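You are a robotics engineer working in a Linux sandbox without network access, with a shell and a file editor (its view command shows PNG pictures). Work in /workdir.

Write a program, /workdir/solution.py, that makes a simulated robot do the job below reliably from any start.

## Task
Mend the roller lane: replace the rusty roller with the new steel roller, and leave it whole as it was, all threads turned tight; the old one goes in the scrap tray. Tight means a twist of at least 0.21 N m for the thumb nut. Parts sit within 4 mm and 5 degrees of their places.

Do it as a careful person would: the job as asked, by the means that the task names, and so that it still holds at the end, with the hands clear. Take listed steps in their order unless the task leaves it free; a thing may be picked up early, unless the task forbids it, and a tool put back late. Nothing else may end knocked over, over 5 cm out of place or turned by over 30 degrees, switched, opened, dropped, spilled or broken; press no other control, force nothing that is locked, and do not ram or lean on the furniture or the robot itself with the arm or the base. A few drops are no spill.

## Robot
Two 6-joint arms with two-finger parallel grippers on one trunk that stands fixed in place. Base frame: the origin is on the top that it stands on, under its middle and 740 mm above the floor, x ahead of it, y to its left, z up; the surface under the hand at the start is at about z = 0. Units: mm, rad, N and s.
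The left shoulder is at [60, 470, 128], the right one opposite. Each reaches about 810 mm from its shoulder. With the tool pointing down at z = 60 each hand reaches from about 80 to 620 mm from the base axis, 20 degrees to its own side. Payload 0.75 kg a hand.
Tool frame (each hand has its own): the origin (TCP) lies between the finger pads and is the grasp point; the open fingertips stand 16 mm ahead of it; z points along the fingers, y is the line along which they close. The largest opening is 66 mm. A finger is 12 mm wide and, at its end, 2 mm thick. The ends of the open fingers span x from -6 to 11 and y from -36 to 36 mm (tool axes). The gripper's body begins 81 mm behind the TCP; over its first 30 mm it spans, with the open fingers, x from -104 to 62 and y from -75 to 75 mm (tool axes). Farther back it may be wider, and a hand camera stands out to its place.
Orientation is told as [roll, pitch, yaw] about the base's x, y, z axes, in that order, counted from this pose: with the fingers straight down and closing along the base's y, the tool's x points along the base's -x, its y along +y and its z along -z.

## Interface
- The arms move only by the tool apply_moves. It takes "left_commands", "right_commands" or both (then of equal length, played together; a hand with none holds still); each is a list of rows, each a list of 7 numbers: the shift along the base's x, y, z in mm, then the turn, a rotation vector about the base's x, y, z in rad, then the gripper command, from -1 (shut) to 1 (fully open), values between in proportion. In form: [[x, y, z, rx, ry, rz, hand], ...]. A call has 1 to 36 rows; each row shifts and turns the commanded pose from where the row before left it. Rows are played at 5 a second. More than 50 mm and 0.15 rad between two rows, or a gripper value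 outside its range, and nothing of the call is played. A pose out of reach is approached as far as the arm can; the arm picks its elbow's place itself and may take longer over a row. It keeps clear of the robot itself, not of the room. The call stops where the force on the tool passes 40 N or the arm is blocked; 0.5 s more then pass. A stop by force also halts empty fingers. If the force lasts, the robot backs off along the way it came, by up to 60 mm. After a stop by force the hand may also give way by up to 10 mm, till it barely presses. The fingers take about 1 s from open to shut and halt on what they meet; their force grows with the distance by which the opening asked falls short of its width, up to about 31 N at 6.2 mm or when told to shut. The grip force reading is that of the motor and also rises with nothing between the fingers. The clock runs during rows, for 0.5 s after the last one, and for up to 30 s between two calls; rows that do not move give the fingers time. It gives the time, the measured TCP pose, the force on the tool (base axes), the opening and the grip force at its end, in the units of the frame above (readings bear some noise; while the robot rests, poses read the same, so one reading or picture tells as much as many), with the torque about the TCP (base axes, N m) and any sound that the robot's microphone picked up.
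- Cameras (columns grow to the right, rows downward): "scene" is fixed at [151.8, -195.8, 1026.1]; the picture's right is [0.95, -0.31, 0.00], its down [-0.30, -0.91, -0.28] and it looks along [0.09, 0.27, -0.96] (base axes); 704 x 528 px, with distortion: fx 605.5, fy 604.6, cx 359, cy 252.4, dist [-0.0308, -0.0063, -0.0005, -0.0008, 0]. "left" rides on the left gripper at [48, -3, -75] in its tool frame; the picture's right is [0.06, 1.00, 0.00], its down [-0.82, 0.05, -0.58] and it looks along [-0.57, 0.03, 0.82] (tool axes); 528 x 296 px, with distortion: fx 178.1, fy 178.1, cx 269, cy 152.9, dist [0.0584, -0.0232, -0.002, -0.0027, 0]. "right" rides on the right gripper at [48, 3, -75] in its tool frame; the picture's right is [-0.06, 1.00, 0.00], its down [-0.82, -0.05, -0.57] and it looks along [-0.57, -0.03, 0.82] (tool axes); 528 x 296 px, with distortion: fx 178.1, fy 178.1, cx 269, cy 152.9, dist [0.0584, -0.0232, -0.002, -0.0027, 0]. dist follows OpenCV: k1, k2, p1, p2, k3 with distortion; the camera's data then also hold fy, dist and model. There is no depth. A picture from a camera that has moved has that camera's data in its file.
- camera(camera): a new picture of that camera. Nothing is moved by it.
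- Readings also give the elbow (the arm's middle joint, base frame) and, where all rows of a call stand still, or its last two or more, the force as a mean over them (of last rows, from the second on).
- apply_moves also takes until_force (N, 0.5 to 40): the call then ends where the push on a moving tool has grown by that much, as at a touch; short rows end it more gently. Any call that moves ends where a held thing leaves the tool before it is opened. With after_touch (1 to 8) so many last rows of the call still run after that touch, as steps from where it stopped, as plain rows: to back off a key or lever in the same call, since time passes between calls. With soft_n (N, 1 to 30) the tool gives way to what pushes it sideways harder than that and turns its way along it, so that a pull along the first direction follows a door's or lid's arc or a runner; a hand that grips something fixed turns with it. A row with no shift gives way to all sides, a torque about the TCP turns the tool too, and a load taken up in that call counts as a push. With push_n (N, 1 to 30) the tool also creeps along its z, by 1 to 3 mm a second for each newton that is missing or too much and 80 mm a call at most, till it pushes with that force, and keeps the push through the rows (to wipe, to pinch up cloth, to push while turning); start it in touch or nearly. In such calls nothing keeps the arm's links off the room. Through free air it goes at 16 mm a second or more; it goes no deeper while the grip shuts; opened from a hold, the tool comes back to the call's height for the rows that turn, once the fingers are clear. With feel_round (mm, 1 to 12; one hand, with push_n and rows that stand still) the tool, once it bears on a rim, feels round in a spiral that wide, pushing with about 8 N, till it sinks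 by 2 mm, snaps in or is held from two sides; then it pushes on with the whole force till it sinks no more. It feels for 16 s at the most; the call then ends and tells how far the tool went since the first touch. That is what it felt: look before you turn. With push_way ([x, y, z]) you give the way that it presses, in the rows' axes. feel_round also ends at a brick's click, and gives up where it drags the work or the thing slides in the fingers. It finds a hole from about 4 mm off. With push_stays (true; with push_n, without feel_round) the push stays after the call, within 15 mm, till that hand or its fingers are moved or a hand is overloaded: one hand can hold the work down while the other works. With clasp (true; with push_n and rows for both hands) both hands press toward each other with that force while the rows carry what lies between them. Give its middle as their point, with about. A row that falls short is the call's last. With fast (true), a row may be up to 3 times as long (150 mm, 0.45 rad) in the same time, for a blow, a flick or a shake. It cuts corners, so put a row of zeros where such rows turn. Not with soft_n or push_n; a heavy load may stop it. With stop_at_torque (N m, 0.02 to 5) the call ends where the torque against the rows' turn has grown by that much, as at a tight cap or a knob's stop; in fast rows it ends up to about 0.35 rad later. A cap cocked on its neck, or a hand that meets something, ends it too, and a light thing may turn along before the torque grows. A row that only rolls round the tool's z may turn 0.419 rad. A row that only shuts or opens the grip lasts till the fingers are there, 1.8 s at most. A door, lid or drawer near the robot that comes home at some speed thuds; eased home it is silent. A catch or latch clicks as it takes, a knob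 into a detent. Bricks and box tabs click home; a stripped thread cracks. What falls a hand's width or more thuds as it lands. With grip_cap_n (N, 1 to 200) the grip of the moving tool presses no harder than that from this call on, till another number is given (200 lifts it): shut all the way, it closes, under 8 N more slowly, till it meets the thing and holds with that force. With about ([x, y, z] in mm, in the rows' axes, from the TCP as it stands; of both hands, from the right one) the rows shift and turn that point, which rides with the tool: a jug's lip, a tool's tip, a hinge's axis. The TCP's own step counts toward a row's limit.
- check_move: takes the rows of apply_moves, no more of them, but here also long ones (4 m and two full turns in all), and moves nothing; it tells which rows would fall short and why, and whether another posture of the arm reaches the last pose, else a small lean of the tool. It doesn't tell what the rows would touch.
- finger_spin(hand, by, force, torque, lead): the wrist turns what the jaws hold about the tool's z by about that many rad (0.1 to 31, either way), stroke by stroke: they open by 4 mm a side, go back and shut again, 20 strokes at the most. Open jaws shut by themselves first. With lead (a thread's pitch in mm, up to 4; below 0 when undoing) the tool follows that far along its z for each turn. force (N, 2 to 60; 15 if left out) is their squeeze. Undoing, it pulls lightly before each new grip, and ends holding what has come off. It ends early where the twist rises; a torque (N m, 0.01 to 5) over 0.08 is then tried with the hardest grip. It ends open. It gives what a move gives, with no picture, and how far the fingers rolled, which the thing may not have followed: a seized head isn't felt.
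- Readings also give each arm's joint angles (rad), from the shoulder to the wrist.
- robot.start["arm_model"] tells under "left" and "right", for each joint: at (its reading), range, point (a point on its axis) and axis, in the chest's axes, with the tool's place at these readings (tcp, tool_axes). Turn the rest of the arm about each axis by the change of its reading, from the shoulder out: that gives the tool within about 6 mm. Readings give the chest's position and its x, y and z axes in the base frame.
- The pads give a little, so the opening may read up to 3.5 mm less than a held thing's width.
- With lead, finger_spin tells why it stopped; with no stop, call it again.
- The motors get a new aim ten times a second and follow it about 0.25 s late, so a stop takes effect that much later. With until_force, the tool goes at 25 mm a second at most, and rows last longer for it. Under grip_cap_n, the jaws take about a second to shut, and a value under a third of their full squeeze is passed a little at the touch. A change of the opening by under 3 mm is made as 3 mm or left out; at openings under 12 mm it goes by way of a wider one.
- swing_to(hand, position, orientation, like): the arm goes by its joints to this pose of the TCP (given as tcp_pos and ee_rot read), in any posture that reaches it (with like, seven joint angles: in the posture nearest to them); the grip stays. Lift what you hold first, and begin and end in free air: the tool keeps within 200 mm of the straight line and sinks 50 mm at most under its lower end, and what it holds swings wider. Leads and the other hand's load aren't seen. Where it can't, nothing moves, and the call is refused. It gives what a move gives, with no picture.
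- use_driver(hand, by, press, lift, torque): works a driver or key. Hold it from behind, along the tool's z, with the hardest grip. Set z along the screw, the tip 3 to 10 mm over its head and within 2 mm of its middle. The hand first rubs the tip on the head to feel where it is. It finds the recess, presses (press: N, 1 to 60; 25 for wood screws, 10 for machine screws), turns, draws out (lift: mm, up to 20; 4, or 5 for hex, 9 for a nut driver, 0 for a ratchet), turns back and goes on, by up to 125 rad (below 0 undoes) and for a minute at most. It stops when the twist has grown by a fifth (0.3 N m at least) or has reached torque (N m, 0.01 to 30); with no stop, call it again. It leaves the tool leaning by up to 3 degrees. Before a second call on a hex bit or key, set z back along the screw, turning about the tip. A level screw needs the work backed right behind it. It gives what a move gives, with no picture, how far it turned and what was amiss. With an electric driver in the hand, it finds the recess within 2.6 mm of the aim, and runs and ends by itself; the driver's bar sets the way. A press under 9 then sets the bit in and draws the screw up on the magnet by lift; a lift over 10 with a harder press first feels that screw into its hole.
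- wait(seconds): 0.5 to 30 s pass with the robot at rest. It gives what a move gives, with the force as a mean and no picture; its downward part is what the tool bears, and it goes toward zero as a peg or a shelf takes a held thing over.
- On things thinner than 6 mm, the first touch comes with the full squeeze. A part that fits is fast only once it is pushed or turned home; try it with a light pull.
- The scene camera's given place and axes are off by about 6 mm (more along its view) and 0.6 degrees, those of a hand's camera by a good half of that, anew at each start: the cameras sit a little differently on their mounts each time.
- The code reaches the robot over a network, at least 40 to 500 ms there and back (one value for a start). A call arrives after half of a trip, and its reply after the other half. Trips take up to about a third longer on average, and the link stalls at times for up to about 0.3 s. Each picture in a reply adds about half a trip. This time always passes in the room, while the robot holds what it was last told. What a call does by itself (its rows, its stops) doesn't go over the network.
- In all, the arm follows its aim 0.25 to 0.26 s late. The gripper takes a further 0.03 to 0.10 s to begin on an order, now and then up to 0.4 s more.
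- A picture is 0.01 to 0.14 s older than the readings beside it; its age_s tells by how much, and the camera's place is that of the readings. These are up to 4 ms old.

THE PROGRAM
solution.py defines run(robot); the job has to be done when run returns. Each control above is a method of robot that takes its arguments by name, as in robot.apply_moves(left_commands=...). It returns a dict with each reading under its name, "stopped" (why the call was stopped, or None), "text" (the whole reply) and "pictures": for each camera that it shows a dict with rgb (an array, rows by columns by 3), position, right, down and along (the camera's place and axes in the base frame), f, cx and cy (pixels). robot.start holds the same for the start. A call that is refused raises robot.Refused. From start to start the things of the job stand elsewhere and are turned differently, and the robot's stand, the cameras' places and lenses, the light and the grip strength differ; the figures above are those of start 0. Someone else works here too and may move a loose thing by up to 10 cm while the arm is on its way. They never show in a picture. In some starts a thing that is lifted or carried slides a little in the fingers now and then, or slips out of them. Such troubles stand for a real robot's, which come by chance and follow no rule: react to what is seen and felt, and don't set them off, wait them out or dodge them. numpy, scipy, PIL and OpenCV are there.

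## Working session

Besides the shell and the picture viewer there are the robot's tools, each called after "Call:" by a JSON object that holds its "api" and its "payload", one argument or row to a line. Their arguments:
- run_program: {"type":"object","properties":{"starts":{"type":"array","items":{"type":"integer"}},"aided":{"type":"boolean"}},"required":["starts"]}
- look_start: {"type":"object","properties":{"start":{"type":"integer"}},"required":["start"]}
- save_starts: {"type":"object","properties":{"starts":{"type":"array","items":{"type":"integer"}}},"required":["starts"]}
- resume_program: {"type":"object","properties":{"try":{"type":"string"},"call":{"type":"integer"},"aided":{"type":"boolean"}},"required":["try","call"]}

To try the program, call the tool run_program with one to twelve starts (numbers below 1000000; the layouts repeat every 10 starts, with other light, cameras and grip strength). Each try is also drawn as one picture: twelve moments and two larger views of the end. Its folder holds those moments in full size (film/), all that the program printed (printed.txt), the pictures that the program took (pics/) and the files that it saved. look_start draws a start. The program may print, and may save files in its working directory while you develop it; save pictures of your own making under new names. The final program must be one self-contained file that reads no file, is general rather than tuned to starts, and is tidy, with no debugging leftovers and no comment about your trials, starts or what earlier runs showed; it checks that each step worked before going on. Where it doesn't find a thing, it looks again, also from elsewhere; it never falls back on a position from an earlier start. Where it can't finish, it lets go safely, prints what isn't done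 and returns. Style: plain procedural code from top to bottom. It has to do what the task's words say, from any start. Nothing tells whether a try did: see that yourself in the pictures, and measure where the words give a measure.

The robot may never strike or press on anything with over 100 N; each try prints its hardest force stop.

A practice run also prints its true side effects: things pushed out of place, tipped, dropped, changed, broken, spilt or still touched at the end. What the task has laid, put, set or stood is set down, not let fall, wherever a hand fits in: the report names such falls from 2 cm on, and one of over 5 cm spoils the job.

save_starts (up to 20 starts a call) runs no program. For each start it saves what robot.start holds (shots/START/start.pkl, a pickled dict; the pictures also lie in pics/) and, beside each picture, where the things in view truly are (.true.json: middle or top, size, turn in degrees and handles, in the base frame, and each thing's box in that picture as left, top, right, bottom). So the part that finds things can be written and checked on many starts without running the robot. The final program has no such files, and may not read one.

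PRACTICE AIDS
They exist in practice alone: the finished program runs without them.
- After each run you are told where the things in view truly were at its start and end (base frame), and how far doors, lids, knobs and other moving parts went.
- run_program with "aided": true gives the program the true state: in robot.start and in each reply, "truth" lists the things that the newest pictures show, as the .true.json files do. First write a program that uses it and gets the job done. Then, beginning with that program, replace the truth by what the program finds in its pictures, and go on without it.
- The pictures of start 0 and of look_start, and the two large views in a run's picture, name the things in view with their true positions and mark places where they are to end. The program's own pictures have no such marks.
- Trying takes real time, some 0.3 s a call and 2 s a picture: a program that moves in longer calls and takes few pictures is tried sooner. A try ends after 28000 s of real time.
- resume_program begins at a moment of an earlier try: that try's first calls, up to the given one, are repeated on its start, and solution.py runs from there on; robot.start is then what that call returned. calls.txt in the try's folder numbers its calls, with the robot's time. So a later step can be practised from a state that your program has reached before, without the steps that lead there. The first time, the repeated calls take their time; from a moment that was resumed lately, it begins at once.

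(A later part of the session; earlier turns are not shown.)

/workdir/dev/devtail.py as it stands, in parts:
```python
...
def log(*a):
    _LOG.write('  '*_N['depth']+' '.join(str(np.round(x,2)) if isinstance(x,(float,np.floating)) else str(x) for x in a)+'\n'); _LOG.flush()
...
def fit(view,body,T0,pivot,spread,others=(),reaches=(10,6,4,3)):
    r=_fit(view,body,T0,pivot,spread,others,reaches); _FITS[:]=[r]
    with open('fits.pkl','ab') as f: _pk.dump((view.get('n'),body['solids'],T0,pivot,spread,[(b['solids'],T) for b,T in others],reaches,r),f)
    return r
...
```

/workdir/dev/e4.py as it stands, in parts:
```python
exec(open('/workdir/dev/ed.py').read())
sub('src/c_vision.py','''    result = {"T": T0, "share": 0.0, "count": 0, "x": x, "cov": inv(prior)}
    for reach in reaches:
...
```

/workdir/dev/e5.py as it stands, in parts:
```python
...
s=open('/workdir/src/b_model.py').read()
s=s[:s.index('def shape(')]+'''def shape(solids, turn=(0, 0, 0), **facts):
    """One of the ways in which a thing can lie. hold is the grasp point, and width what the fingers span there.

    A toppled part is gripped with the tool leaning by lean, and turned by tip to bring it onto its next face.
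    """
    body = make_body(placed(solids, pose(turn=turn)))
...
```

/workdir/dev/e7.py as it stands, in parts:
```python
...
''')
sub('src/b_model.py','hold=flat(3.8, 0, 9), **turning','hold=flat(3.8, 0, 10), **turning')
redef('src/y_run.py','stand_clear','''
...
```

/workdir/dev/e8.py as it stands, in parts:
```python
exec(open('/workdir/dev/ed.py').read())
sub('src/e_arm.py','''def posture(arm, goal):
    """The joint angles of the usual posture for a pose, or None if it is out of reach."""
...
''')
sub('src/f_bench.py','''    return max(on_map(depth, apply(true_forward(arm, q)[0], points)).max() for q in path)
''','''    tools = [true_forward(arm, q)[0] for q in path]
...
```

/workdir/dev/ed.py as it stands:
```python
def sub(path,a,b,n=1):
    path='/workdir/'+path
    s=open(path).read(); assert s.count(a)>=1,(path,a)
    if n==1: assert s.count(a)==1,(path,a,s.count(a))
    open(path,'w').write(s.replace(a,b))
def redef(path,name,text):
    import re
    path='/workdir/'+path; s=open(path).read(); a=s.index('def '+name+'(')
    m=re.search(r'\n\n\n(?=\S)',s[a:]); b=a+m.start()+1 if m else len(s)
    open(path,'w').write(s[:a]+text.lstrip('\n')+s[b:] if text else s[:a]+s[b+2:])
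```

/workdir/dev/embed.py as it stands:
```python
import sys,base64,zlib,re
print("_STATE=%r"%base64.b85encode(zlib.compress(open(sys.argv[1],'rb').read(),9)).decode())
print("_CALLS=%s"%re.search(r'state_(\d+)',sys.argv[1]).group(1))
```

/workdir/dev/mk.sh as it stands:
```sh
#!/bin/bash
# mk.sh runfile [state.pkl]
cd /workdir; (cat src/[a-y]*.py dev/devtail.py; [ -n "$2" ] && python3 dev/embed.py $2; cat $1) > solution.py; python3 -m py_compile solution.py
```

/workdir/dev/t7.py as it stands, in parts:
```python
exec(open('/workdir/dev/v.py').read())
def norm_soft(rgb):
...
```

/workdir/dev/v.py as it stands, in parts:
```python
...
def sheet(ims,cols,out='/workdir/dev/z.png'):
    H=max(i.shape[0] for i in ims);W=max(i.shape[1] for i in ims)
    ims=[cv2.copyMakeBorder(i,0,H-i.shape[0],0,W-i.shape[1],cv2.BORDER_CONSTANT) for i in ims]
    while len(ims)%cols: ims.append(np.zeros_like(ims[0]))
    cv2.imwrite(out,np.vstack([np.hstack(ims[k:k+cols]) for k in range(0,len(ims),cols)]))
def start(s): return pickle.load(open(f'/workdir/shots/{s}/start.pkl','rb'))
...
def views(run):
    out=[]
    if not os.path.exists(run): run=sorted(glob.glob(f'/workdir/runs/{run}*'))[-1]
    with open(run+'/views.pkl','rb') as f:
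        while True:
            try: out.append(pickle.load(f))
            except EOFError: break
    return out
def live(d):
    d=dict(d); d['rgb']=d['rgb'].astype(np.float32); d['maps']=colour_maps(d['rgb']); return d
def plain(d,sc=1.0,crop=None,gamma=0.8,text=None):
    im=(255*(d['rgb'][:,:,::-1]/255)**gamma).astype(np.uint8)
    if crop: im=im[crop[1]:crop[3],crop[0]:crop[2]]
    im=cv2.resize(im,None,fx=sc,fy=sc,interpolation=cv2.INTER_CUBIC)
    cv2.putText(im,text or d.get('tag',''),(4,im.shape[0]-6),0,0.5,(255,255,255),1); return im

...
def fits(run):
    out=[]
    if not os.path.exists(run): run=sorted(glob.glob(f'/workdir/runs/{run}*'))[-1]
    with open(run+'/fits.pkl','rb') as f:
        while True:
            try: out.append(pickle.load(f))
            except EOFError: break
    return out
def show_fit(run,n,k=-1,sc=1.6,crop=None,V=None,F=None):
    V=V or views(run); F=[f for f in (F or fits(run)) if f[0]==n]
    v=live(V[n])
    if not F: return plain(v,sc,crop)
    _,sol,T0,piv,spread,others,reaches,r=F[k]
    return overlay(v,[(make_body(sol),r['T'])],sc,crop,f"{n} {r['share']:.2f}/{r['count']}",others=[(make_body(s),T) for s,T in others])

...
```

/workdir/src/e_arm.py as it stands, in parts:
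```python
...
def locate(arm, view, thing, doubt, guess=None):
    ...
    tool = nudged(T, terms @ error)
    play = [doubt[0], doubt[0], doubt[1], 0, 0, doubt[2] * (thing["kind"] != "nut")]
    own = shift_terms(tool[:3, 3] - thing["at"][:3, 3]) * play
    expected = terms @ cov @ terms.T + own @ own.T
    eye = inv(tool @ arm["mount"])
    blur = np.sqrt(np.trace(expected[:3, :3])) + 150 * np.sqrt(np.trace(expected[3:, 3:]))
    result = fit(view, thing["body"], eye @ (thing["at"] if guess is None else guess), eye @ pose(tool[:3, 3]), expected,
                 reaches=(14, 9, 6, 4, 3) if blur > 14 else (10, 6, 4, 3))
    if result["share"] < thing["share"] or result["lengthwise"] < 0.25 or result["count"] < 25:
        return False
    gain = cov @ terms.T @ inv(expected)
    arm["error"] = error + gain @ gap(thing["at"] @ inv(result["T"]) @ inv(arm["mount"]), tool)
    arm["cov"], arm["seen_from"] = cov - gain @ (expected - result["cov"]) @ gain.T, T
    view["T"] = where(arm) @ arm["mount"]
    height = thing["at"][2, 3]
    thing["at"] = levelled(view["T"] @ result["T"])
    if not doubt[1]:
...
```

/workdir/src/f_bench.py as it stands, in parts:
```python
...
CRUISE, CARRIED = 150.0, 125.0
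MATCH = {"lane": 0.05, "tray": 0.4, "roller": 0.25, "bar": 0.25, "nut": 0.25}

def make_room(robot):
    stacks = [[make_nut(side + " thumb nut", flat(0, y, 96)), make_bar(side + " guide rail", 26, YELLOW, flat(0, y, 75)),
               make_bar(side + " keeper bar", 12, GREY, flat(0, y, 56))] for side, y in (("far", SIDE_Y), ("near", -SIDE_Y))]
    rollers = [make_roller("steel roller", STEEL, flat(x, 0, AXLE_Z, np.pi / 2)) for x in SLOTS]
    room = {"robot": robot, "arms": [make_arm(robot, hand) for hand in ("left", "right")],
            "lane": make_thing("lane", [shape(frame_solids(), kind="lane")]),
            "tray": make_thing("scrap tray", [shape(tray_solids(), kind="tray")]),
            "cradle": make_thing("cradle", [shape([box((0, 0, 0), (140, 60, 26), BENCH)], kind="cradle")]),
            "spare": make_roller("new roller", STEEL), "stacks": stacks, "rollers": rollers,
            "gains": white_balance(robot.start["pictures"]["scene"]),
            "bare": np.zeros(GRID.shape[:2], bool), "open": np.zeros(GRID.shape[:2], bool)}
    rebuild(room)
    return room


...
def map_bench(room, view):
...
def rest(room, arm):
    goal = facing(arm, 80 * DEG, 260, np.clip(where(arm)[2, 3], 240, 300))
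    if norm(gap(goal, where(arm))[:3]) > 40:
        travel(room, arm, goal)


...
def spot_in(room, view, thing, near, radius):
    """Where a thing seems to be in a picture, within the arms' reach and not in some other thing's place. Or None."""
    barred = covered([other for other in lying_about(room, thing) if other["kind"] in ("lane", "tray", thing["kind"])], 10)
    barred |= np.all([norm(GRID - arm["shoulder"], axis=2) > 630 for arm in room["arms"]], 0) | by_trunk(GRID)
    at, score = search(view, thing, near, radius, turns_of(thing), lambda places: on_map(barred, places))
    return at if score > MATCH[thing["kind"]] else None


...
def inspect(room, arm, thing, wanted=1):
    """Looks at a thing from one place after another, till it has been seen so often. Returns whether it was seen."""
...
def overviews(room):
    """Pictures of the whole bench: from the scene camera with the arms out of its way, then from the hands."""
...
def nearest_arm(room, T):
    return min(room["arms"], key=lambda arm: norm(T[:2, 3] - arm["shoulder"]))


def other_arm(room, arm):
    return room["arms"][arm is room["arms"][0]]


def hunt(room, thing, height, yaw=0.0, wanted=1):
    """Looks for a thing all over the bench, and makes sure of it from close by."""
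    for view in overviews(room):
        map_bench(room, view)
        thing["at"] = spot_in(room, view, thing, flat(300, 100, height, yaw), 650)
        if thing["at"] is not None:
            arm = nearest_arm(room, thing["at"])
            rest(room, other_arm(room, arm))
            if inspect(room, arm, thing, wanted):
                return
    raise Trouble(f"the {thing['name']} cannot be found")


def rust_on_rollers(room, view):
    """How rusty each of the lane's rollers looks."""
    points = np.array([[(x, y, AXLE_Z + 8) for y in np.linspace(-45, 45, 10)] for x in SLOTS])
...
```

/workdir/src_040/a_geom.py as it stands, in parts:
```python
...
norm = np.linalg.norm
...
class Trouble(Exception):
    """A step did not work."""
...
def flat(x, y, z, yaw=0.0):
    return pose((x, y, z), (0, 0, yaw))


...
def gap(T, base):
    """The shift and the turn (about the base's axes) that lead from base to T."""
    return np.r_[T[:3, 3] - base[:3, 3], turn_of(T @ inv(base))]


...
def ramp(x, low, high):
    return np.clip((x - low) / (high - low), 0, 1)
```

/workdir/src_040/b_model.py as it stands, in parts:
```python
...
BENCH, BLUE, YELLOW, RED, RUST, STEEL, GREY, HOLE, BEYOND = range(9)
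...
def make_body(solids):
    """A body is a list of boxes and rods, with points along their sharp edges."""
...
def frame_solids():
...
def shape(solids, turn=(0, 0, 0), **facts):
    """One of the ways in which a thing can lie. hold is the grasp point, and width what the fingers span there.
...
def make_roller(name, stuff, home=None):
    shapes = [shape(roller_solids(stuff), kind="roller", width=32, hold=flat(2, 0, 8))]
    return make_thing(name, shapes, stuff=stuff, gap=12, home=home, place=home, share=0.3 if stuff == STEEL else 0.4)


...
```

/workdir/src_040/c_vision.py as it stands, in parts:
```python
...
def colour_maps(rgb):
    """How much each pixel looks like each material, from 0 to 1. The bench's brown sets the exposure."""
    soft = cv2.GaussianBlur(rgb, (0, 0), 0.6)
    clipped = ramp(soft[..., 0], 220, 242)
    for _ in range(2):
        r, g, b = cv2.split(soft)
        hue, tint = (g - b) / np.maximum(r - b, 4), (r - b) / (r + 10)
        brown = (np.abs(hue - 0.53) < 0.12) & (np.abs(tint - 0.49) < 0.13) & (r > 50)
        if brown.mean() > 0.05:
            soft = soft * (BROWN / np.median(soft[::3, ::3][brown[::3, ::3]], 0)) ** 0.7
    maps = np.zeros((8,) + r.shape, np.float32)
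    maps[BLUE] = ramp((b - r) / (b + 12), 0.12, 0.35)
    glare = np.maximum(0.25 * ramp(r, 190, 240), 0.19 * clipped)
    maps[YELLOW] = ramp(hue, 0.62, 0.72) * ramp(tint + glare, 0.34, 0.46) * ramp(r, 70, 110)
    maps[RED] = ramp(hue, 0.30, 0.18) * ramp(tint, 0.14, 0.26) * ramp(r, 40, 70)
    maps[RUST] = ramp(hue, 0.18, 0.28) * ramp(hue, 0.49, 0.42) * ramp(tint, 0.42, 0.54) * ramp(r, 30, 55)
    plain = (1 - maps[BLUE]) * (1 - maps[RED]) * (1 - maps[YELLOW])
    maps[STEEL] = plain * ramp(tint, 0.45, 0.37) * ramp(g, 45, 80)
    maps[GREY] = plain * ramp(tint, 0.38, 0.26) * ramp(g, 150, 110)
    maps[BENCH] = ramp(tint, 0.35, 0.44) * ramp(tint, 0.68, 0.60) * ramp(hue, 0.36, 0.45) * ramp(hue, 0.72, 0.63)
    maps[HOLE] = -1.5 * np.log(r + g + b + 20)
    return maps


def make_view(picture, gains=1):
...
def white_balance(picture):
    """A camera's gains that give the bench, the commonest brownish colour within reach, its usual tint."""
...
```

```bash
cd /workdir && cat > dev/e9.py <<'EOF'
exec(open('/workdir/dev/ed.py').read())
sub('src/c_vision.py','''    maps[RED] = ramp(hue, 0.30, 0.18) * ramp(tint, 0.14, 0.26) * ramp(r, 40, 70)
''','''    bleached = 0.2 * clipped * ramp(tint, 0.6, 0.4)
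    maps[RED] = ramp(hue - bleached, 0.30, 0.18) * ramp(tint, 0.14, 0.26) * ramp(r, 40, 70)
''')
sub('src/f_bench.py','"tray": 0.4,','"tray": 0.2,')
redef('src/f_bench.py','hunt','''
def hunt(room, thing, height, yaw=0.0, wanted=1):
    """Looks for a thing all over the bench, and makes sure of it from close by."""
    last = thing["at"]
    for view in overviews(room):
        map_bench(room, view)
        guess = spot_in(room, view, thing, flat(300, 100, height, yaw), 650)
        if guess is not None:
            thing["at"], arm = guess, nearest_arm(room, guess)
            rest(room, other_arm(room, arm))
            if inspect(room, arm, thing, wanted):
                return
            thing["at"] = last
    raise Trouble(f"the {thing['name']} cannot be found")
''')
EOF
python3 dev/e9.py; cat > dev/audit.py <<'EOF'
import re,glob,sys,collections,numpy as np
D=collections.defaultdict(list)
for pat in sys.argv[1:]:
  for f in sorted(glob.glob(f'/workdir/runs/{pat}*/log.txt')):
    run=f.split('/')[-2].replace('_start','_'); stack=[]
    for l in open(f):
        ind=(len(l)-len(l.lstrip()))//2; t=l.strip()
        m=re.match(r'([a-z_]+) .*\[c\d+\]$|([a-z_]+) \[c\d+\]$',t)
        if m: stack=stack[:ind]+[t]
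        else: stack=stack[:ind]
        names=[s.split()[0] for s in stack]
        if 'put_right' in names: continue
        ctx=names[-1] if names else ''
        part=next((re.sub(r'(far|near|left|right) |\[.*','',' '.join(s.split()[1:])).strip() for s in stack[:1]),'')
        m=re.match(r'v(\d+) locate (.*) (ok|FAILED) ([\d.]+)/(\d+)',t)
        if m and ctx!='survey':
            k=re.sub('far |near ','',m[2]); D[f'locate {k} in {ctx} share'].append((float(m[4]),run,m[1],m[3])); D[f'locate {k} in {ctx} count'].append((int(m[5]),run,m[1],m[3]))
        m=re.match(r'v(\d+) hold (ok|FAILED) ([\d.]+)/(\d+)',t)
        if m: D[f'hold {part}'].append((float(m[3]),run,m[1],m[2]))
        m=re.match(r'v(\d+) search (.*?) \[.*?\] ([-\d.]+)',t)
        if m: D[f"search {re.sub('far |near ','',m[2])} in {ctx}"].append((float(m[3]),run,m[1],''))
        m=re.match(r'grip 0 .* o=([\d.]+)',t)
        if m: D[f'grip {part}'].append((float(m[1]),run,'',''))
for k in sorted(D):
    v=sorted(D[k]); a=np.array([x[0] for x in v])
    print(f"{k:44s} n={len(a):4d} med={np.median(a):6.2f} p5={np.percentile(a,5):6.2f} max={a.max():6.2f} low:",' '.join(f"{x[0]}@{x[1]}v{x[2]}{'!' if x[3]=='FAILED' else ''}" for x in v[:3]))
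EOF
python3 dev/audit.py 033 034 040 041
```

```text
grip guide rail                              n= 148 med= 17.70 p5= 17.60 max= 17.80 low: 17.5@033_112v 17.5@034_120v 17.6@033_110v
grip keeper bar                              n= 135 med= 17.80 p5= 17.60 max= 17.90 low: 17.5@034_120v 17.6@033_115v 17.6@033_115v
grip new roller                              n=  52 med= 31.10 p5= 30.90 max= 31.20 low: 30.7@040_138v 30.8@041_142v 30.9@033_110v
grip rusty roller                            n=  67 med= 31.10 p5= 31.00 max= 31.30 low: 30.9@040_137v 30.9@040_137v 31.0@033_113v
grip thumb nut                               n=1206 med= 29.70 p5= 29.20 max= 30.10 low: 29.0@033_111v 29.0@033_111v 29.0@033_112v
hold guide rail                              n= 324 med=  0.97 p5=  0.79 max=  1.00 low: 0.67@034_128v112 0.68@041_134v71 0.69@034_128v57
hold keeper bar                              n= 333 med=  0.95 p5=  0.85 max=  1.00 low: 0.73@034_120v137 0.77@034_120v135 0.79@034_120v136
hold new roller                              n= 134 med=  0.83 p5=  0.58 max=  1.00 low: 0.36@034_127v118 0.53@033_116v91 0.53@040_139v105
hold rusty roller                            n= 191 med=  0.96 p5=  0.83 max=  1.00 low: 0.43@041_135v103 0.44@041_134v114 0.63@041_135v102
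hold thumb nut                               n= 321 med=  0.88 p5=  0.81 max=  0.96 low: 0.61@034_129v263 0.64@034_129v264 0.72@034_129v265
locate guide rail in approach count          n= 223 med=160.00 p5=115.10 max=191.00 low: 0@033_119v124! 9@040_137v225! 97@040_136v166!
locate guide rail in approach share          n= 223 med=  1.00 p5=  0.98 max=  1.00 low: 0.0@033_119v124! 0.07@040_137v225! 0.79@040_136v166!
locate guide rail in inspect count           n=   3 med=168.00 p5=132.00 max=188.00 low: 128@033_119v125 168@040_137v226 188@040_136v167
locate guide rail in inspect share           n=   3 med=  0.99 p5=  0.99 max=  1.00 low: 0.99@040_136v167 0.99@040_137v226 1.0@033_119v125
locate guide rail in set_down count          n=  55 med=163.00 p5=154.00 max=174.00 low: 151@033_115v32 153@041_135v73 154@033_110v58
locate guide rail in set_down share          n=  55 med=  1.00 p5=  0.98 max=  1.00 low: 0.97@033_115v32 0.98@033_115v58 0.98@034_128v58
locate keeper bar in approach count          n= 200 med=149.00 p5=107.00 max=179.00 low: 0@034_124v118! 103@033_118v88 104@034_122v114
locate keeper bar in approach share          n= 200 med=  1.00 p5=  0.96 max=  1.00 low: 0.0@034_124v118! 0.82@034_120v132 0.83@034_120v133
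locate keeper bar in inspect count           n=   1 med=142.00 p5=142.00 max=142.00 low: 142@034_124v119
locate keeper bar in inspect share           n=   1 med=  0.95 p5=  0.95 max=  0.95 low: 0.95@034_124v119
locate keeper bar in set_down count          n=  63 med=152.00 p5=146.00 max=162.00 low: 141@033_110v38 145@033_115v38 145@040_132v78
locate keeper bar in set_down share          n=  63 med=  1.00 p5=  0.99 max=  1.00 low: 0.98@033_112v38 0.99@033_110v64 0.99@033_112v64
locate lane in approach count                n= 762 med=391.50 p5=293.00 max=647.00 low: 216@033_114v36 236@034_121v35 245@033_115v35
locate lane in approach share                n= 762 med=  0.77 p5=  0.65 max=  0.91 low: 0.53@033_115v34 0.57@041_142v34 0.58@033_115v35
locate lane in inspect count                 n= 108 med=565.50 p5=501.70 max=732.00 low: 436@034_122v3 451@041_142v3 472@033_115v3
locate lane in inspect share                 n= 108 med=  0.81 p5=  0.72 max=  0.90 low: 0.65@034_122v3 0.66@041_142v3 0.71@033_115v3
locate lane in offset_seen count             n=1291 med=487.00 p5=354.50 max=771.00 low: 282@033_114v96 283@033_110v100 298@033_115v94
locate lane in offset_seen share             n=1291 med=  0.80 p5=  0.69 max=  0.93 low: 0.54@033_117v93 0.59@033_113v95 0.59@033_114v96
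locate lane in seat count                    n= 446 med=273.00 p5=200.25 max=560.00 low: 172@033_114v95 174@033_115v114 175@033_110v99
locate lane in seat share                    n= 446 med=  0.82 p5=  0.62 max=  0.93 low: 0.52@033_110v92 0.52@040_138v100 0.53@034_122v98
locate new roller in approach count          n= 156 med= 86.00 p5= 46.75 max=132.00 low: 35@041_141v93 41@041_142v111 42@034_126v93
locate new roller in approach share          n= 156 med=  0.75 p5=  0.49 max=  0.99 low: 0.39@041_141v93 0.4@033_110v81 0.44@040_136v112
locate new roller in inspect count           n=  70 med= 57.00 p5= 34.45 max= 88.00 low: 29@033_115v80 29@034_127v113 31@040_130v100
locate new roller in inspect share           n=  70 med=  0.58 p5=  0.44 max=  0.90 low: 0.36@033_118v12 0.41@040_133v12 0.43@033_115v80
locate new roller in set_down count          n=  19 med=112.00 p5=107.90 max=120.00 low: 107@033_110v85 108@033_116v85 108@041_141v98
locate new roller in set_down share          n=  19 med=  0.97 p5=  0.95 max=  0.99 low: 0.93@033_110v85 0.95@033_119v93 0.95@040_132v99
locate rusty roller in approach count        n= 102 med=112.00 p5= 73.00 max=136.00 low: 63@041_135v87 66@041_134v86 69@040_131v85
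locate rusty roller in approach share        n= 102 med=  0.94 p5=  0.79 max=  1.00 low: 0.68@041_135v87 0.73@041_134v86 0.76@041_135v88
locate rusty roller in inspect count         n=  33 med= 75.00 p5= 63.00 max= 88.00 low: 57@041_135v86 63@033_115v71 63@040_136v102
locate rusty roller in inspect share         n=  33 med=  0.76 p5=  0.63 max=  0.87 low: 0.62@040_136v102 0.63@040_133v84 0.63@041_135v86
locate rusty roller in set_down count        n=  64 med=114.00 p5=106.00 max=123.00 low: 99@040_138v84 102@033_115v70 105@033_116v70
locate rusty roller in set_down share        n=  64 med=  0.95 p5=  0.88 max=  1.00 low: 0.87@040_138v84 0.87@041_134v116 0.88@033_115v70
locate scrap tray in inspect count           n= 168 med= 77.00 p5= 54.00 max=112.00 low: 47@034_120v80 49@040_137v9 49@041_140v126
locate scrap tray in inspect share           n= 168 med=  0.89 p5=  0.79 max=  0.97 low: 0.69@034_121v10 0.73@033_110v10 0.74@033_119v10
locate thumb nut in approach count           n= 223 med= 71.00 p5= 45.00 max= 94.00 low: 0@033_113v119! 0@033_115v131! 0@034_126v151!
locate thumb nut in approach share           n= 223 med=  0.85 p5=  0.72 max=  1.00 low: 0.0@033_113v119! 0.0@033_115v131! 0.0@034_126v151!
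locate thumb nut in inspect count            n=  14 med= 18.00 p5= 11.65 max= 53.00 low: 11@040_137v238! 12@040_137v237! 13@033_115v132!
locate thumb nut in inspect share            n=  14 med=  0.76 p5=  0.53 max=  1.00 low: 0.52@040_137v237! 0.54@033_115v133! 0.55@040_137v238!
locate thumb nut in set_down count           n=  64 med= 74.00 p5= 67.15 max= 88.00 low: 65@040_131v26 65@040_132v53 66@040_136v26
locate thumb nut in set_down share           n=  64 med=  0.88 p5=  0.80 max=  0.95 low: 0.78@034_121v26 0.8@033_117v26 0.8@041_141v26
search guide rail in inspect                 n=   3 med=  0.92 p5=  0.73 max=  0.97 low: 0.71@033_119v125 0.92@040_136v167 0.97@040_137v226
search keeper bar in inspect                 n=   1 med=  0.78 p5=  0.78 max=  0.78 low: 0.78@034_124v119
search lane in find_lane                     n=  36 med=  0.60 p5=  0.22 max=  0.66 low: 0.2@040_132v0 0.22@034_122v0 0.22@040_135v0
search lane in inspect                       n= 108 med=  0.51 p5=  0.44 max=  0.60 low: 0.3@034_120v2 0.4@034_120v3 0.42@034_124v2
search new roller in hunt                    n=  37 med=  0.69 p5=  0.61 max=  0.86 low: 0.48@034_122v12 0.56@040_132v12 0.62@033_119v11
search new roller in inspect                 n=  74 med=  0.83 p5=  0.48 max=  0.92 low: -0.06@034_122v15 -0.05@034_122v16 -0.04@034_122v13
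search rusty roller in inspect               n=  33 med=  0.65 p5=  0.59 max=  0.71 low: 0.54@041_134v85 0.59@034_121v97 0.59@041_141v84
search scrap tray in hunt                    n=  56 med=  0.95 p5= -0.01 max=  0.98 low: -0.01@041_134v104 -0.01@041_134v105 -0.01@041_134v106
search scrap tray in inspect                 n= 193 med=  0.61 p5=  0.08 max=  0.98 low: 0.02@041_134v92 0.02@041_134v97 0.04@040_134v9
search thumb nut in inspect                  n=  14 med=  0.49 p5=  0.36 max=  0.69 low: 0.33@040_137v237 0.38@040_137v238 0.39@040_138v147
```

```bash
cd /workdir && cat > dev/audit2.py <<'EOF'
exec(open('/workdir/dev/v.py').read())
import collections
D=collections.defaultdict(list)
def kind(sol):
    if len(sol)>20: return 'lane'
    return {BLUE:'lane',YELLOW:'rail',GREY:'keeper',STEEL:'steel',RUST:'rusty',RED:'nut' if len(sol)==3 else 'tray'}[sol[0][3]]
for pat in sys.argv[1:]:
  for run in sorted(glob.glob(f'/workdir/runs/{pat}*')):
    tag=run.split('/')[-1].replace('_start','_')
    for n,sol,T0,piv,spread,others,reaches,r in fits(run):
        s=np.asarray(spread,float); k=kind(sol)
        if s.ndim==1 and s[2]==4 and s[3]==0.01:
            D['offset share '+k].append((round(r['share'],2),tag,n)); D['offset -miss '+k].append((-round(norm(r['x'][:3]),1),tag,n))
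        if s.ndim==1 and s[0]==15: D['find lane'].append((round(r['share'],2),tag,n))
        if s.ndim==2 and not others and 'lengthwise' in r and r['share']>0.3: D['lengthwise '+k].append((round(r['lengthwise'],2),tag,n))
for k in sorted(D):
    v=sorted(D[k]); a=np.array([x[0] for x in v])
    print(f"{k:24s} n={len(a):4d} med={np.median(a):6.2f} p5={np.percentile(a,5):6.2f} max={a.max():6.2f} low:",' '.join(f"{x[0]}@{x[1]}v{x[2]}" for x in v[:5]))
EOF
python3 dev/audit2.py 033 034 040 041
```

```text
find lane                n=  36 med=  0.86 p5=  0.70 max=  0.92 low: 0.66@034_129v0 0.67@040_132v0 0.71@033_119v0 0.74@040_139v0 0.76@034_122v0
lengthwise keeper        n= 101 med=  0.90 p5=  0.84 max=  0.92 low: 0.75@041_143v102 0.83@040_138v102 0.83@041_141v107 0.84@040_132v141 0.84@040_136v159
lengthwise lane          n=1594 med=  0.75 p5=  0.58 max=  0.91 low: 0.27@040_131v124 0.38@040_136v211 0.38@041_141v123 0.41@040_133v117 0.41@041_141v118
lengthwise nut           n= 153 med=  0.83 p5=  0.73 max=  0.94 low: 0.52@040_137v237 0.55@040_137v236 0.55@040_137v238 0.67@040_137v235 0.7@040_138v148
lengthwise rail          n= 159 med=  0.91 p5=  0.75 max=  0.95 low: 0.11@040_136v166 0.75@040_130v132 0.75@040_133v125 0.75@040_136v71 0.75@040_137v77
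lengthwise rusty         n=  84 med=  0.83 p5=  0.75 max=  0.89 low: 0.68@040_138v85 0.74@040_139v85 0.74@041_135v87 0.75@040_136v102 0.75@040_137v145
lengthwise steel         n=  99 med=  0.78 p5=  0.65 max=  0.88 low: 0.29@040_130v100 0.58@040_133v12 0.58@040_138v94 0.6@040_132v94 0.64@040_135v12
lengthwise tray          n=  70 med=  0.76 p5=  0.55 max=  0.88 low: 0.49@041_140v10 0.52@041_142v9 0.54@040_131v9 0.54@040_136v9 0.57@040_134v11
offset -miss keeper      n=  61 med= -0.40 p5= -1.10 max= -0.10 low: -2.3@040_131v146 -1.7@034_126v142 -1.3@041_141v145 -1.1@033_111v116 -1.0@033_110v114
offset -miss nut         n=1138 med= -0.20 p5= -3.91 max= -0.00 low: -6.4@034_129v367 -6.4@034_129v376 -6.4@034_129v385 -6.3@034_129v355 -6.3@034_129v374
offset -miss rail        n=  61 med= -1.10 p5= -2.30 max= -0.20 low: -3.0@033_115v115 -2.9@033_115v101 -2.4@033_110v107 -2.3@034_122v113 -2.3@040_136v158
offset -miss steel       n=  31 med= -0.70 p5= -1.30 max= -0.20 low: -1.5@034_125v133 -1.3@033_119v101 -1.3@034_128v87 -1.2@033_116v93 -1.2@040_137v166
offset share keeper      n=  61 med=  0.67 p5=  0.61 max=  0.84 low: 0.57@033_115v94 0.59@033_113v95 0.6@034_122v106 0.61@033_117v100 0.61@033_117v114
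offset share nut         n=1138 med=  0.81 p5=  0.57 max=  0.98 low: 0.34@034_129v310 0.38@034_129v324 0.41@034_129v269 0.45@034_129v339 0.45@034_129v347
offset share rail        n=  61 med=  0.93 p5=  0.85 max=  1.00 low: 0.77@034_120v130 0.85@033_110v121 0.85@033_115v115 0.85@034_125v161 0.86@034_121v147
offset share steel       n=  31 med=  0.97 p5=  0.95 max=  1.00 low: 0.95@033_115v87 0.95@034_126v106 0.95@040_138v101 0.96@033_113v88 0.96@033_116v93
```

```bash
cd /workdir && python3 dev/audit2.py 033 034_start12[0-8] 040 041 | grep nut; cat > dev/t6.py <<'EOF'
exec(open('/workdir/dev/v.py').read())
ims=[]
for run,n,k in (('040_start131',124,-1),('033_start110',92,-1),('033_start115',34,-1),('040_start130',100,-1),('033_start118',12,-1),('041_start141',93,-1)):
    ims.append(show_fit(run,n,k,1.2))
sheet(ims,3)
EOF
python3 dev/t6.py
```

```text
lengthwise nut           n= 153 med=  0.83 p5=  0.73 max=  0.94 low: 0.52@040_137v237 0.55@040_137v236 0.55@040_137v238 0.67@040_137v235 0.7@040_138v148
offset -miss nut         n=1022 med= -0.20 p5= -0.70 max= -0.00 low: -2.0@034_121v175 -1.9@034_121v168 -1.6@033_114v138 -1.5@034_121v174 -1.4@034_121v154
offset share nut         n=1022 med=  0.82 p5=  0.72 max=  0.98 low: 0.62@033_110v43 0.64@033_114v128 0.64@033_115v161 0.64@041_142v225 0.64@041_142v255
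```

View /workdir/dev/z.png

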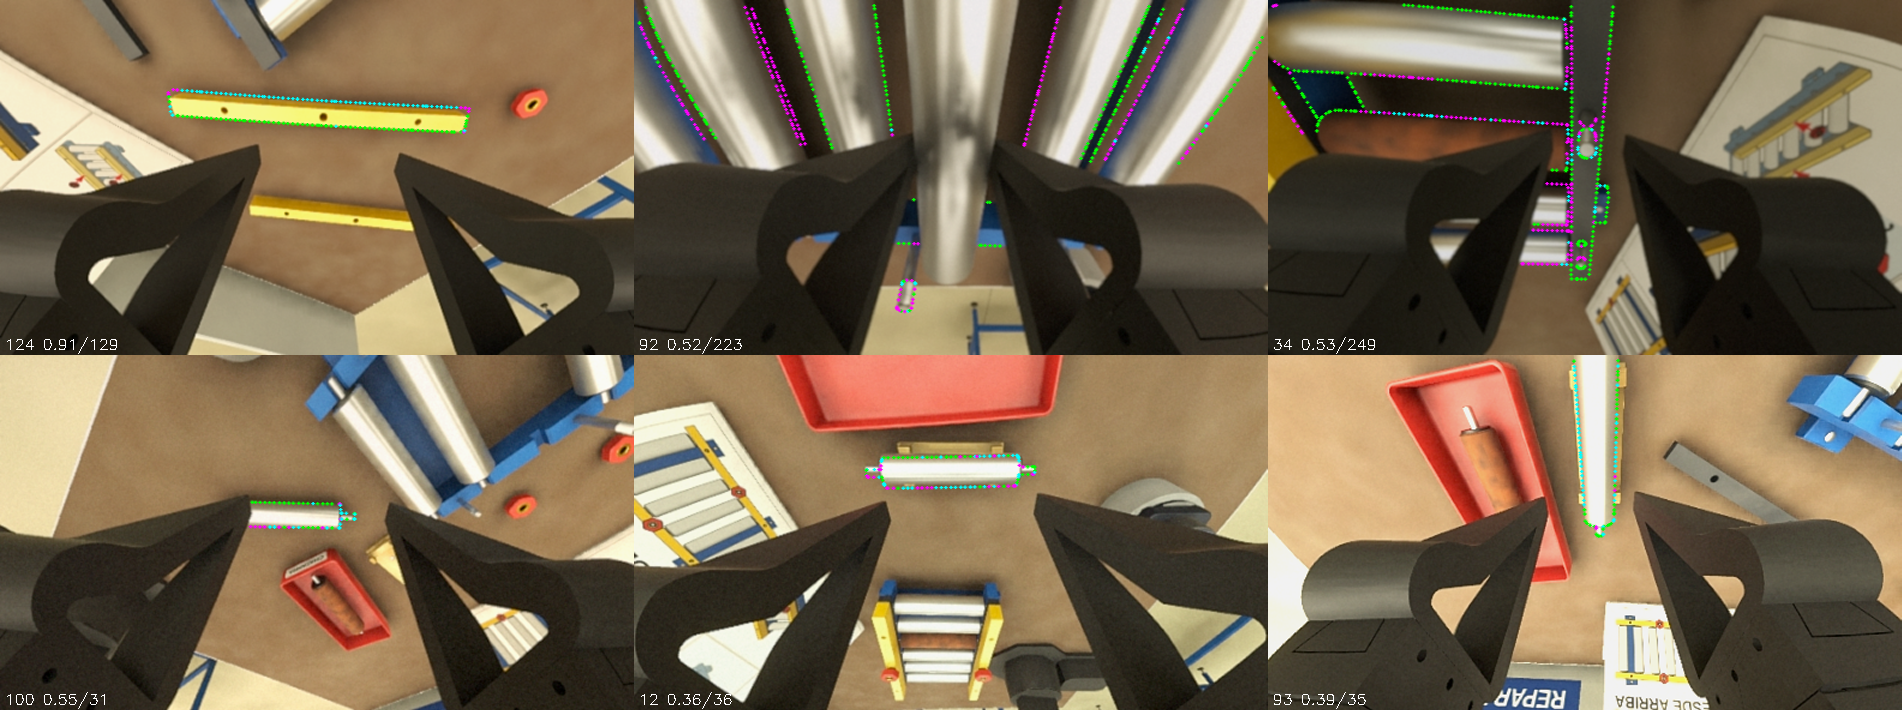

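```bash
cd /workdir && cat > dev/audit3.py <<'EOF'
exec(open('/workdir/dev/v.py').read())
import collections
rng=np.random.default_rng(0)
D=collections.defaultdict(list)
def kind(sol):
    if len(sol)>20: return 'lane'
    return {BLUE:'lane',YELLOW:'rail',GREY:'keeper',STEEL:'steel',RUST:'rusty',RED:'nut' if len(sol)==3 else 'tray'}[sol[0][3]]
for run in sorted(glob.glob('/workdir/runs/033*'))+sorted(glob.glob('/workdir/runs/041*')):
    V=views(run)
    for n,sol,T0,piv,spread,others,reaches,r in fits(run):
        k=kind(sol)
        if np.ndim(spread)!=2 or others or n is None or r['share']<0.3 or k not in('lane','steel'): continue
        if k=='lane' and rng.random()>0.12: continue
        v=live(V[n]); b=make_body(sol)
        t=fit(v,b,T0,piv,spread,(),reaches); D[k+' true'].append((t['share'],t['count'],t['lengthwise'],0))
        for _ in range(6 if k=='steel' else 2):
            a=rng.uniform(0,2*np.pi); d=rng.uniform(20,100)
            T=r['T']@flat(d*np.cos(a),d*np.sin(a),0,rng.normal(0,0.1))
            f=fit(v,b,T,piv,spread,(),reaches); off=norm(gap(f['T'],r['T'])[:3])
            if off>10: D[k+' false'].append((f['share'],f['count'],f['lengthwise'],off))
pickle.dump(dict(D),open('/tmp/a3.pkl','wb'))
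for k in sorted(D):
    a=np.array(D[k]); print(k,len(a))
    for th,c,l in ((0.45,25,.25),(0.4,25,.2),(0.35,25,.2),(0.3,25,.25),(0.25,20,.2),(0.25,25,.25),(0.2,20,.2),(0.2,18,.25)):
        print('   ',th,c,l,round(((a[:,0]>=th)&(a[:,1]>=c)&(a[:,2]>=l)).mean(),3),end=';')
    print()
EOF
time python3 dev/audit3.py
```

```text
lane false 355
    0.45 25 0.25 0.008;    0.4 25 0.2 0.008;    0.35 25 0.2 0.014;    0.3 25 0.25 0.017;    0.25 20 0.2 0.039;    0.25 25 0.25 0.031;    0.2 20 0.2 0.051;    0.2 18 0.25 0.039;
lane true 178
    0.45 25 0.25 1.0;    0.4 25 0.2 1.0;    0.35 25 0.2 1.0;    0.3 25 0.25 1.0;    0.25 20 0.2 1.0;    0.25 25 0.25 1.0;    0.2 20 0.2 1.0;    0.2 18 0.25 1.0;
steel false 657
    0.45 25 0.25 0.015;    0.4 25 0.2 0.023;    0.35 25 0.2 0.026;    0.3 25 0.25 0.015;    0.25 20 0.2 0.038;    0.25 25 0.25 0.02;    0.2 20 0.2 0.044;    0.2 18 0.25 0.026;
steel true 110
    0.45 25 0.25 0.945;    0.4 25 0.2 0.973;    0.35 25 0.2 1.0;    0.3 25 0.25 1.0;    0.25 20 0.2 1.0;    0.25 25 0.25 1.0;    0.2 20 0.2 1.0;    0.2 18 0.25 1.0;
real	0m47.127s
user	0m44.470s
sys	0m1.414s
```

```bash
cd /workdir && cat > dev/e10.py <<'EOF'
exec(open('/workdir/dev/ed.py').read())
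sub('src/e_arm.py','result["count"] < 25','result["count"] < 20')
sub('src/b_model.py','share=0.3 if stuff == STEEL','share=0.25 if stuff == STEEL')
sub('src/f_bench.py','''[shape(frame_solids(), kind="lane")]),''','''[shape(frame_solids(), kind="lane")], share=0.35),''')
EOF
python3 dev/e10.py; cat > dev/expo.py <<'EOF'
exec(open('/workdir/dev/v.py').read())
from PIL import Image
rows=[]
def stats(pic):
    g=white_balance(pic); v=make_view(pic,g); rgb=np.float32(pic['rgb'])
    m=cv2.erode(np.uint8(v['maps'][BENCH]>0.6),np.ones((5,5),np.uint8))>0
    grey=rgb.mean(2); noise=np.median(np.abs(grey-cv2.GaussianBlur(grey,(0,0),1.2))[m])
    gx=norm(np.dstack(np.gradient(grey)),axis=2); gs=norm(np.dstack(np.gradient(cv2.GaussianBlur(grey,(0,0),1.5))),axis=2)
    top=gs>np.percentile(gs,99.3)
    return np.median(rgb[m][:,0]),np.log(g[0]/g[2]),np.log(g[1]),noise,np.mean(gx[top])/np.mean(gs[top])
out={}
for d in sorted(glob.glob('/workdir/shots/*')):
    s=int(d.split('/')[-1]); st=start(s); out[s]=np.array([stats(st['pictures'][c]) for c in ('scene','left','right')])
for d in sorted(glob.glob('/workdir/runs/03[1-4]*')+glob.glob('/workdir/runs/04*')):
    s=int(d.split('start')[-1]); r=[]
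    if s in out or not os.path.exists(d+'/pics/000_left.png'): continue
    for c in ('scene','left','right'):
        pic=json.load(open(f'{d}/pics/000_{c}.json')); pic['rgb']=np.array(Image.open(f'{d}/pics/000_{c}.png').convert('RGB')); r.append(stats(pic))
    out[s]=np.array(r)
pickle.dump(out,open('/tmp/expo.pkl','wb'))
for i,name in enumerate(('bright','cast rb','cast g','noise','sharp')):
    for j,c in enumerate(('scene','left','right')):
        o=sorted(out,key=lambda s:out[s][j,i]); f=lambda L:' '.join(f"{s}:{out[s][j,i]:.2f}" for s in L)
        print(name,c,'LOW',f(o[:5]),'| HIGH',f(o[-5:]))
print(out[134],out[135])
EOF
python3 dev/expo.py 2>&1 | tail -30
```

```text
bright scene LOW 1001:94.00 1041:95.00 110:98.00 1022:100.00 1015:103.00 | HIGH 8:146.00 135:146.00 1029:152.00 3:158.00 1039:161.00
bright left LOW 1046:88.00 142:95.00 118:99.00 1026:103.00 1037:104.00 | HIGH 139:151.00 1040:153.00 1053:153.00 116:158.00 120:161.00
bright right LOW 1042:94.00 5:96.00 100:96.00 2:97.00 13:99.00 | HIGH 1025:150.00 134:153.00 138:154.00 1021:158.00 106:159.00
cast rb scene LOW 132:-0.11 1041:-0.10 105:-0.09 115:-0.09 19:-0.08 | HIGH 13:0.12 112:0.13 1012:0.14 1015:0.22 1032:0.22
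cast rb left LOW 1058:-0.10 1046:-0.07 142:-0.07 1024:-0.04 103:-0.04 | HIGH 1012:0.17 1016:0.17 120:0.18 1032:0.18 141:0.20
cast rb right LOW 1025:-0.35 1026:-0.18 1031:-0.14 110:-0.12 1035:-0.11 | HIGH 108:0.14 112:0.15 133:0.15 129:0.16 5:0.26
cast g scene LOW 106:-0.02 1024:-0.01 1029:-0.01 1042:-0.01 139:-0.01 | HIGH 122:0.02 141:0.02 1006:0.03 1010:0.03 13:0.03
cast g left LOW 1024:-0.03 123:-0.02 19:-0.01 115:-0.01 0:-0.01 | HIGH 18:0.02 6:0.02 112:0.02 122:0.02 1010:0.03
cast g right LOW 7:-0.02 123:-0.02 1034:-0.01 1039:-0.01 1042:-0.01 | HIGH 135:0.02 137:0.02 142:0.02 1026:0.03 1049:0.03
noise scene LOW 1027:0.35 110:0.37 1046:0.37 121:0.37 120:0.37 | HIGH 111:1.25 1052:1.29 137:1.31 1013:1.31 138:1.32
noise left LOW 137:0.36 121:0.37 117:0.37 105:0.38 1024:0.38 | HIGH 1032:1.27 114:1.28 4:1.29 134:1.30 1059:1.31
noise right LOW 1011:0.35 1025:0.36 104:0.36 1030:0.36 108:0.37 | HIGH 128:1.26 0:1.27 1037:1.27 110:1.27 9:1.27
sharp scene LOW 119:1.64 1041:1.67 12:1.67 1051:1.68 122:1.68 | HIGH 105:2.28 1043:2.28 1005:2.30 1053:2.30 142:2.31
sharp left LOW 115:1.39 1042:1.44 1020:1.45 1051:1.45 1043:1.45 | HIGH 1027:1.97 111:1.99 120:1.99 1011:2.04 143:2.13
sharp right LOW 1040:1.50 1011:1.51 1009:1.53 1028:1.53 1013:1.54 | HIGH 113:2.21 1024:2.22 1027:2.23 125:2.26 138:2.32
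[[130.     0.06   0.01   0.77   1.84]
 [136.     0.06   0.01   1.3    1.63]
 [153.    -0.03   0.02   0.5    1.73]] [[146.     0.1    0.01   0.77   1.89]
 [142.     0.14   0.01   1.05   1.8 ]
 [137.     0.07   0.02   0.4    1.62]]
```

```bash
cd /workdir && cat > dev/t6.py <<'EOF'
exec(open('/workdir/dev/v.py').read())
ims=[]
for s,c in ((1025,'right'),(1026,'right'),(1031,'right'),(1032,'left'),(1046,'left'),(1053,'left')):
    pic=start(s)['pictures'][c]; g=white_balance(pic); print(s,g)
    a=make_view(pic); b=make_view(pic,g)
    ims+=[plain(a,0.8,gamma=1,text=str(s)),plain(b,0.8,gamma=1,text='balanced')]
sheet(ims,4)
EOF
python3 dev/t6.py
```

```text
1025 [0.83 1.02 1.18]
1026 [0.9  1.03 1.08]
1031 [0.93 1.01 1.07]
1032 [1.09 1.01 0.91]
1046 [0.97 1.   1.04]
1053 [1.07 1.   0.94]
```

View /workdir/dev/z.png

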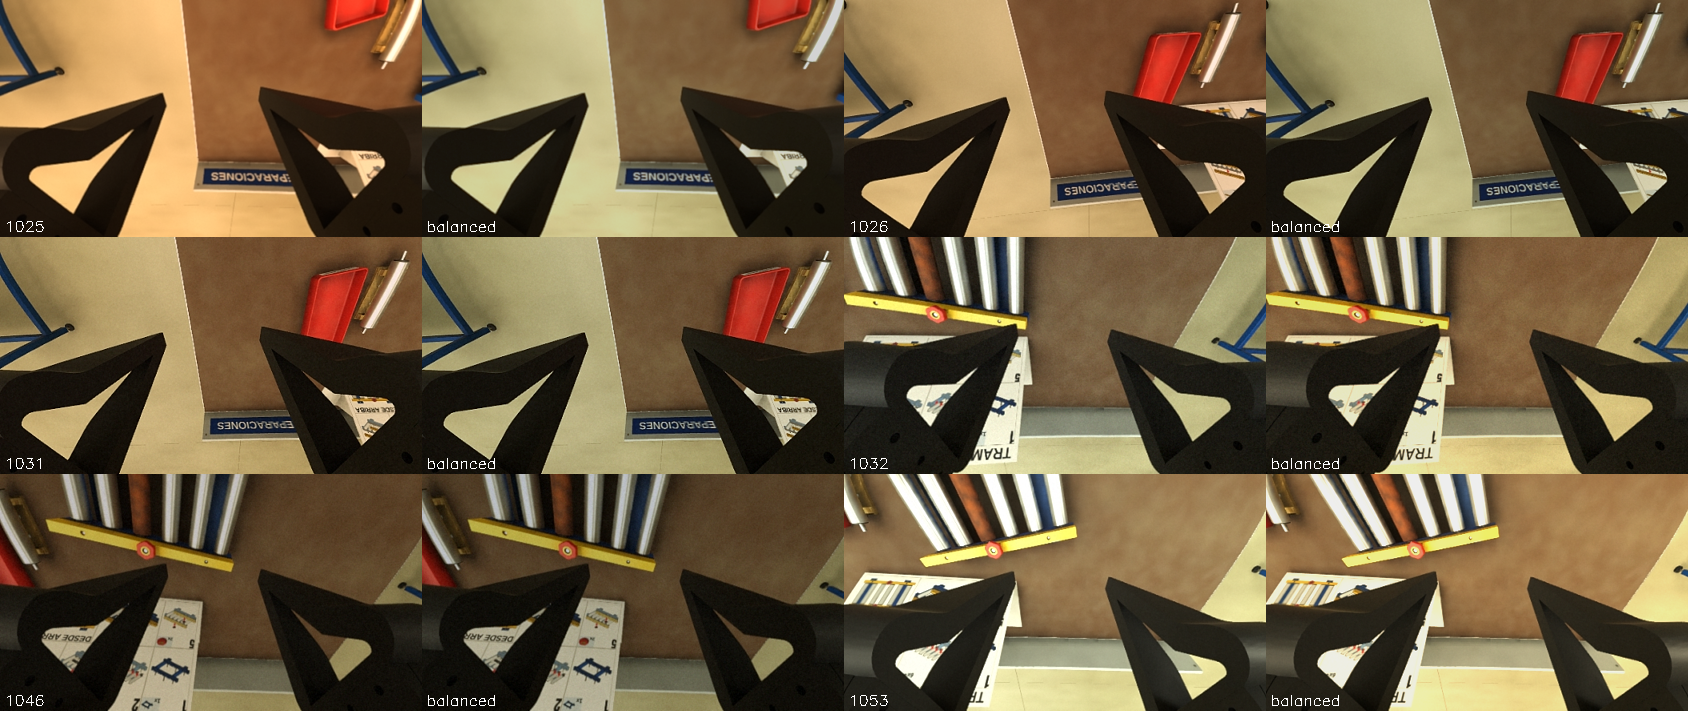

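```bash
cd /workdir && awk 'length>125' src/*.py; dev/mk.sh dev/empty.py; cat dev/empty.py; for d in runs/031_* runs/033_*; do echo $d $(cat $d/printed.txt | tr '\n' ' ' | sed 's/The lane is mended.*//'); done; grep -c DROP runs/034_*/log.txt runs/040_*/log.txt runs/041_*/log.txt | tr '\n' ' '; grep -c "slipped" runs/034_*/printed.txt runs/040_*/printed.txt runs/041_*/printed.txt | sed 's/.*start//; s/.printed.txt//' | tr '\n' ' '
```

```text
runs/031_start100 Trouble: the new roller's place is out of the left arm's reach.
runs/031_start101 Trouble: the far guide rail slipped out of the fingers.
runs/031_start102 Trouble: the far keeper bar slipped out of the fingers.
runs/031_start103
runs/031_start104 Trouble: the near keeper bar slipped out of the fingers. Trouble: the near keeper bar slipped out of the fingers.
runs/031_start105
runs/031_start106 Trouble: the far keeper bar slipped out of the fingers. Trouble: the near keeper bar slipped out of the fingers. Trouble: the far thumb nut's place is out of the left arm's reach. Trouble: the far thumb nut's place is out of the right arm's reach. Trouble: the far thumb nut's place is out of the right arm's reach. Trouble: the far thumb nut's place is out of the right arm's reach. Trouble: the far thumb nut's place is out of the right arm's reach. Trouble: the far thumb nut's place is out of the right arm's reach. Trouble: the far thumb nut's place is out of the right arm's reach. Giving up: it did not work in seven attempts. Not done: screw on the far thumb nut, screw on the near thumb nut.
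runs/031_start107
runs/031_start108
runs/031_start109 Trouble: the new roller's place is out of the left arm's reach.
runs/033_start110
runs/033_start111 Trouble: the near keeper bar slipped out of the fingers.
runs/033_start112 Trouble: the new roller's place is out of the left arm's reach.
runs/033_start113 Trouble: the far thumb nut is not where it was.
runs/033_start114
runs/033_start115 Trouble: the near thumb nut is not where it was.
runs/033_start116 Trouble: the far guide rail slipped out of the fingers.
runs/033_start117
runs/033_start118
runs/033_start119 Trouble: the new roller's place is out of the left arm's reach. Trouble: the near guide rail is not where it was.
runs/034_start120/log.txt:1 runs/034_start121/log.txt:2 runs/034_start122/log.txt:3 runs/034_start123/log.txt:1 runs/034_start124/log.txt:2 runs/034_start125/log.txt:3 runs/034_start126/log.txt:2 runs/034_start127/log.txt:2 runs/034_start128/log.txt:1 runs/034_start129/log.txt:6 runs/040_start130/log.txt:3 runs/040_start131/log.txt:3 runs/040_start132/log.txt:3 runs/040_start133/log.txt:3 runs/040_start134/log.txt:0 runs/040_start135/log.txt:1 runs/040_start136/log.txt:3 runs/040_start137/log.txt:3 runs/040_start138/log.txt:3 runs/040_start139/log.txt:3 runs/041_start134/log.txt:1 runs/041_start135/log.txt:1 runs/041_start140/log.txt:3 runs/041_start141/log.txt:3 runs/041_start142/log.txt:3 runs/041_start143/log.txt:3 120:2 121:2 122:3 123:1 124:2 125:3 126:2 127:3 128:1 129:7 130:3 131:3 132:3 133:3 134:0 135:1 136:3 137:3 138:3 139:3 134:1 135:1 140:3 141:3 142:3 143:3 
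```

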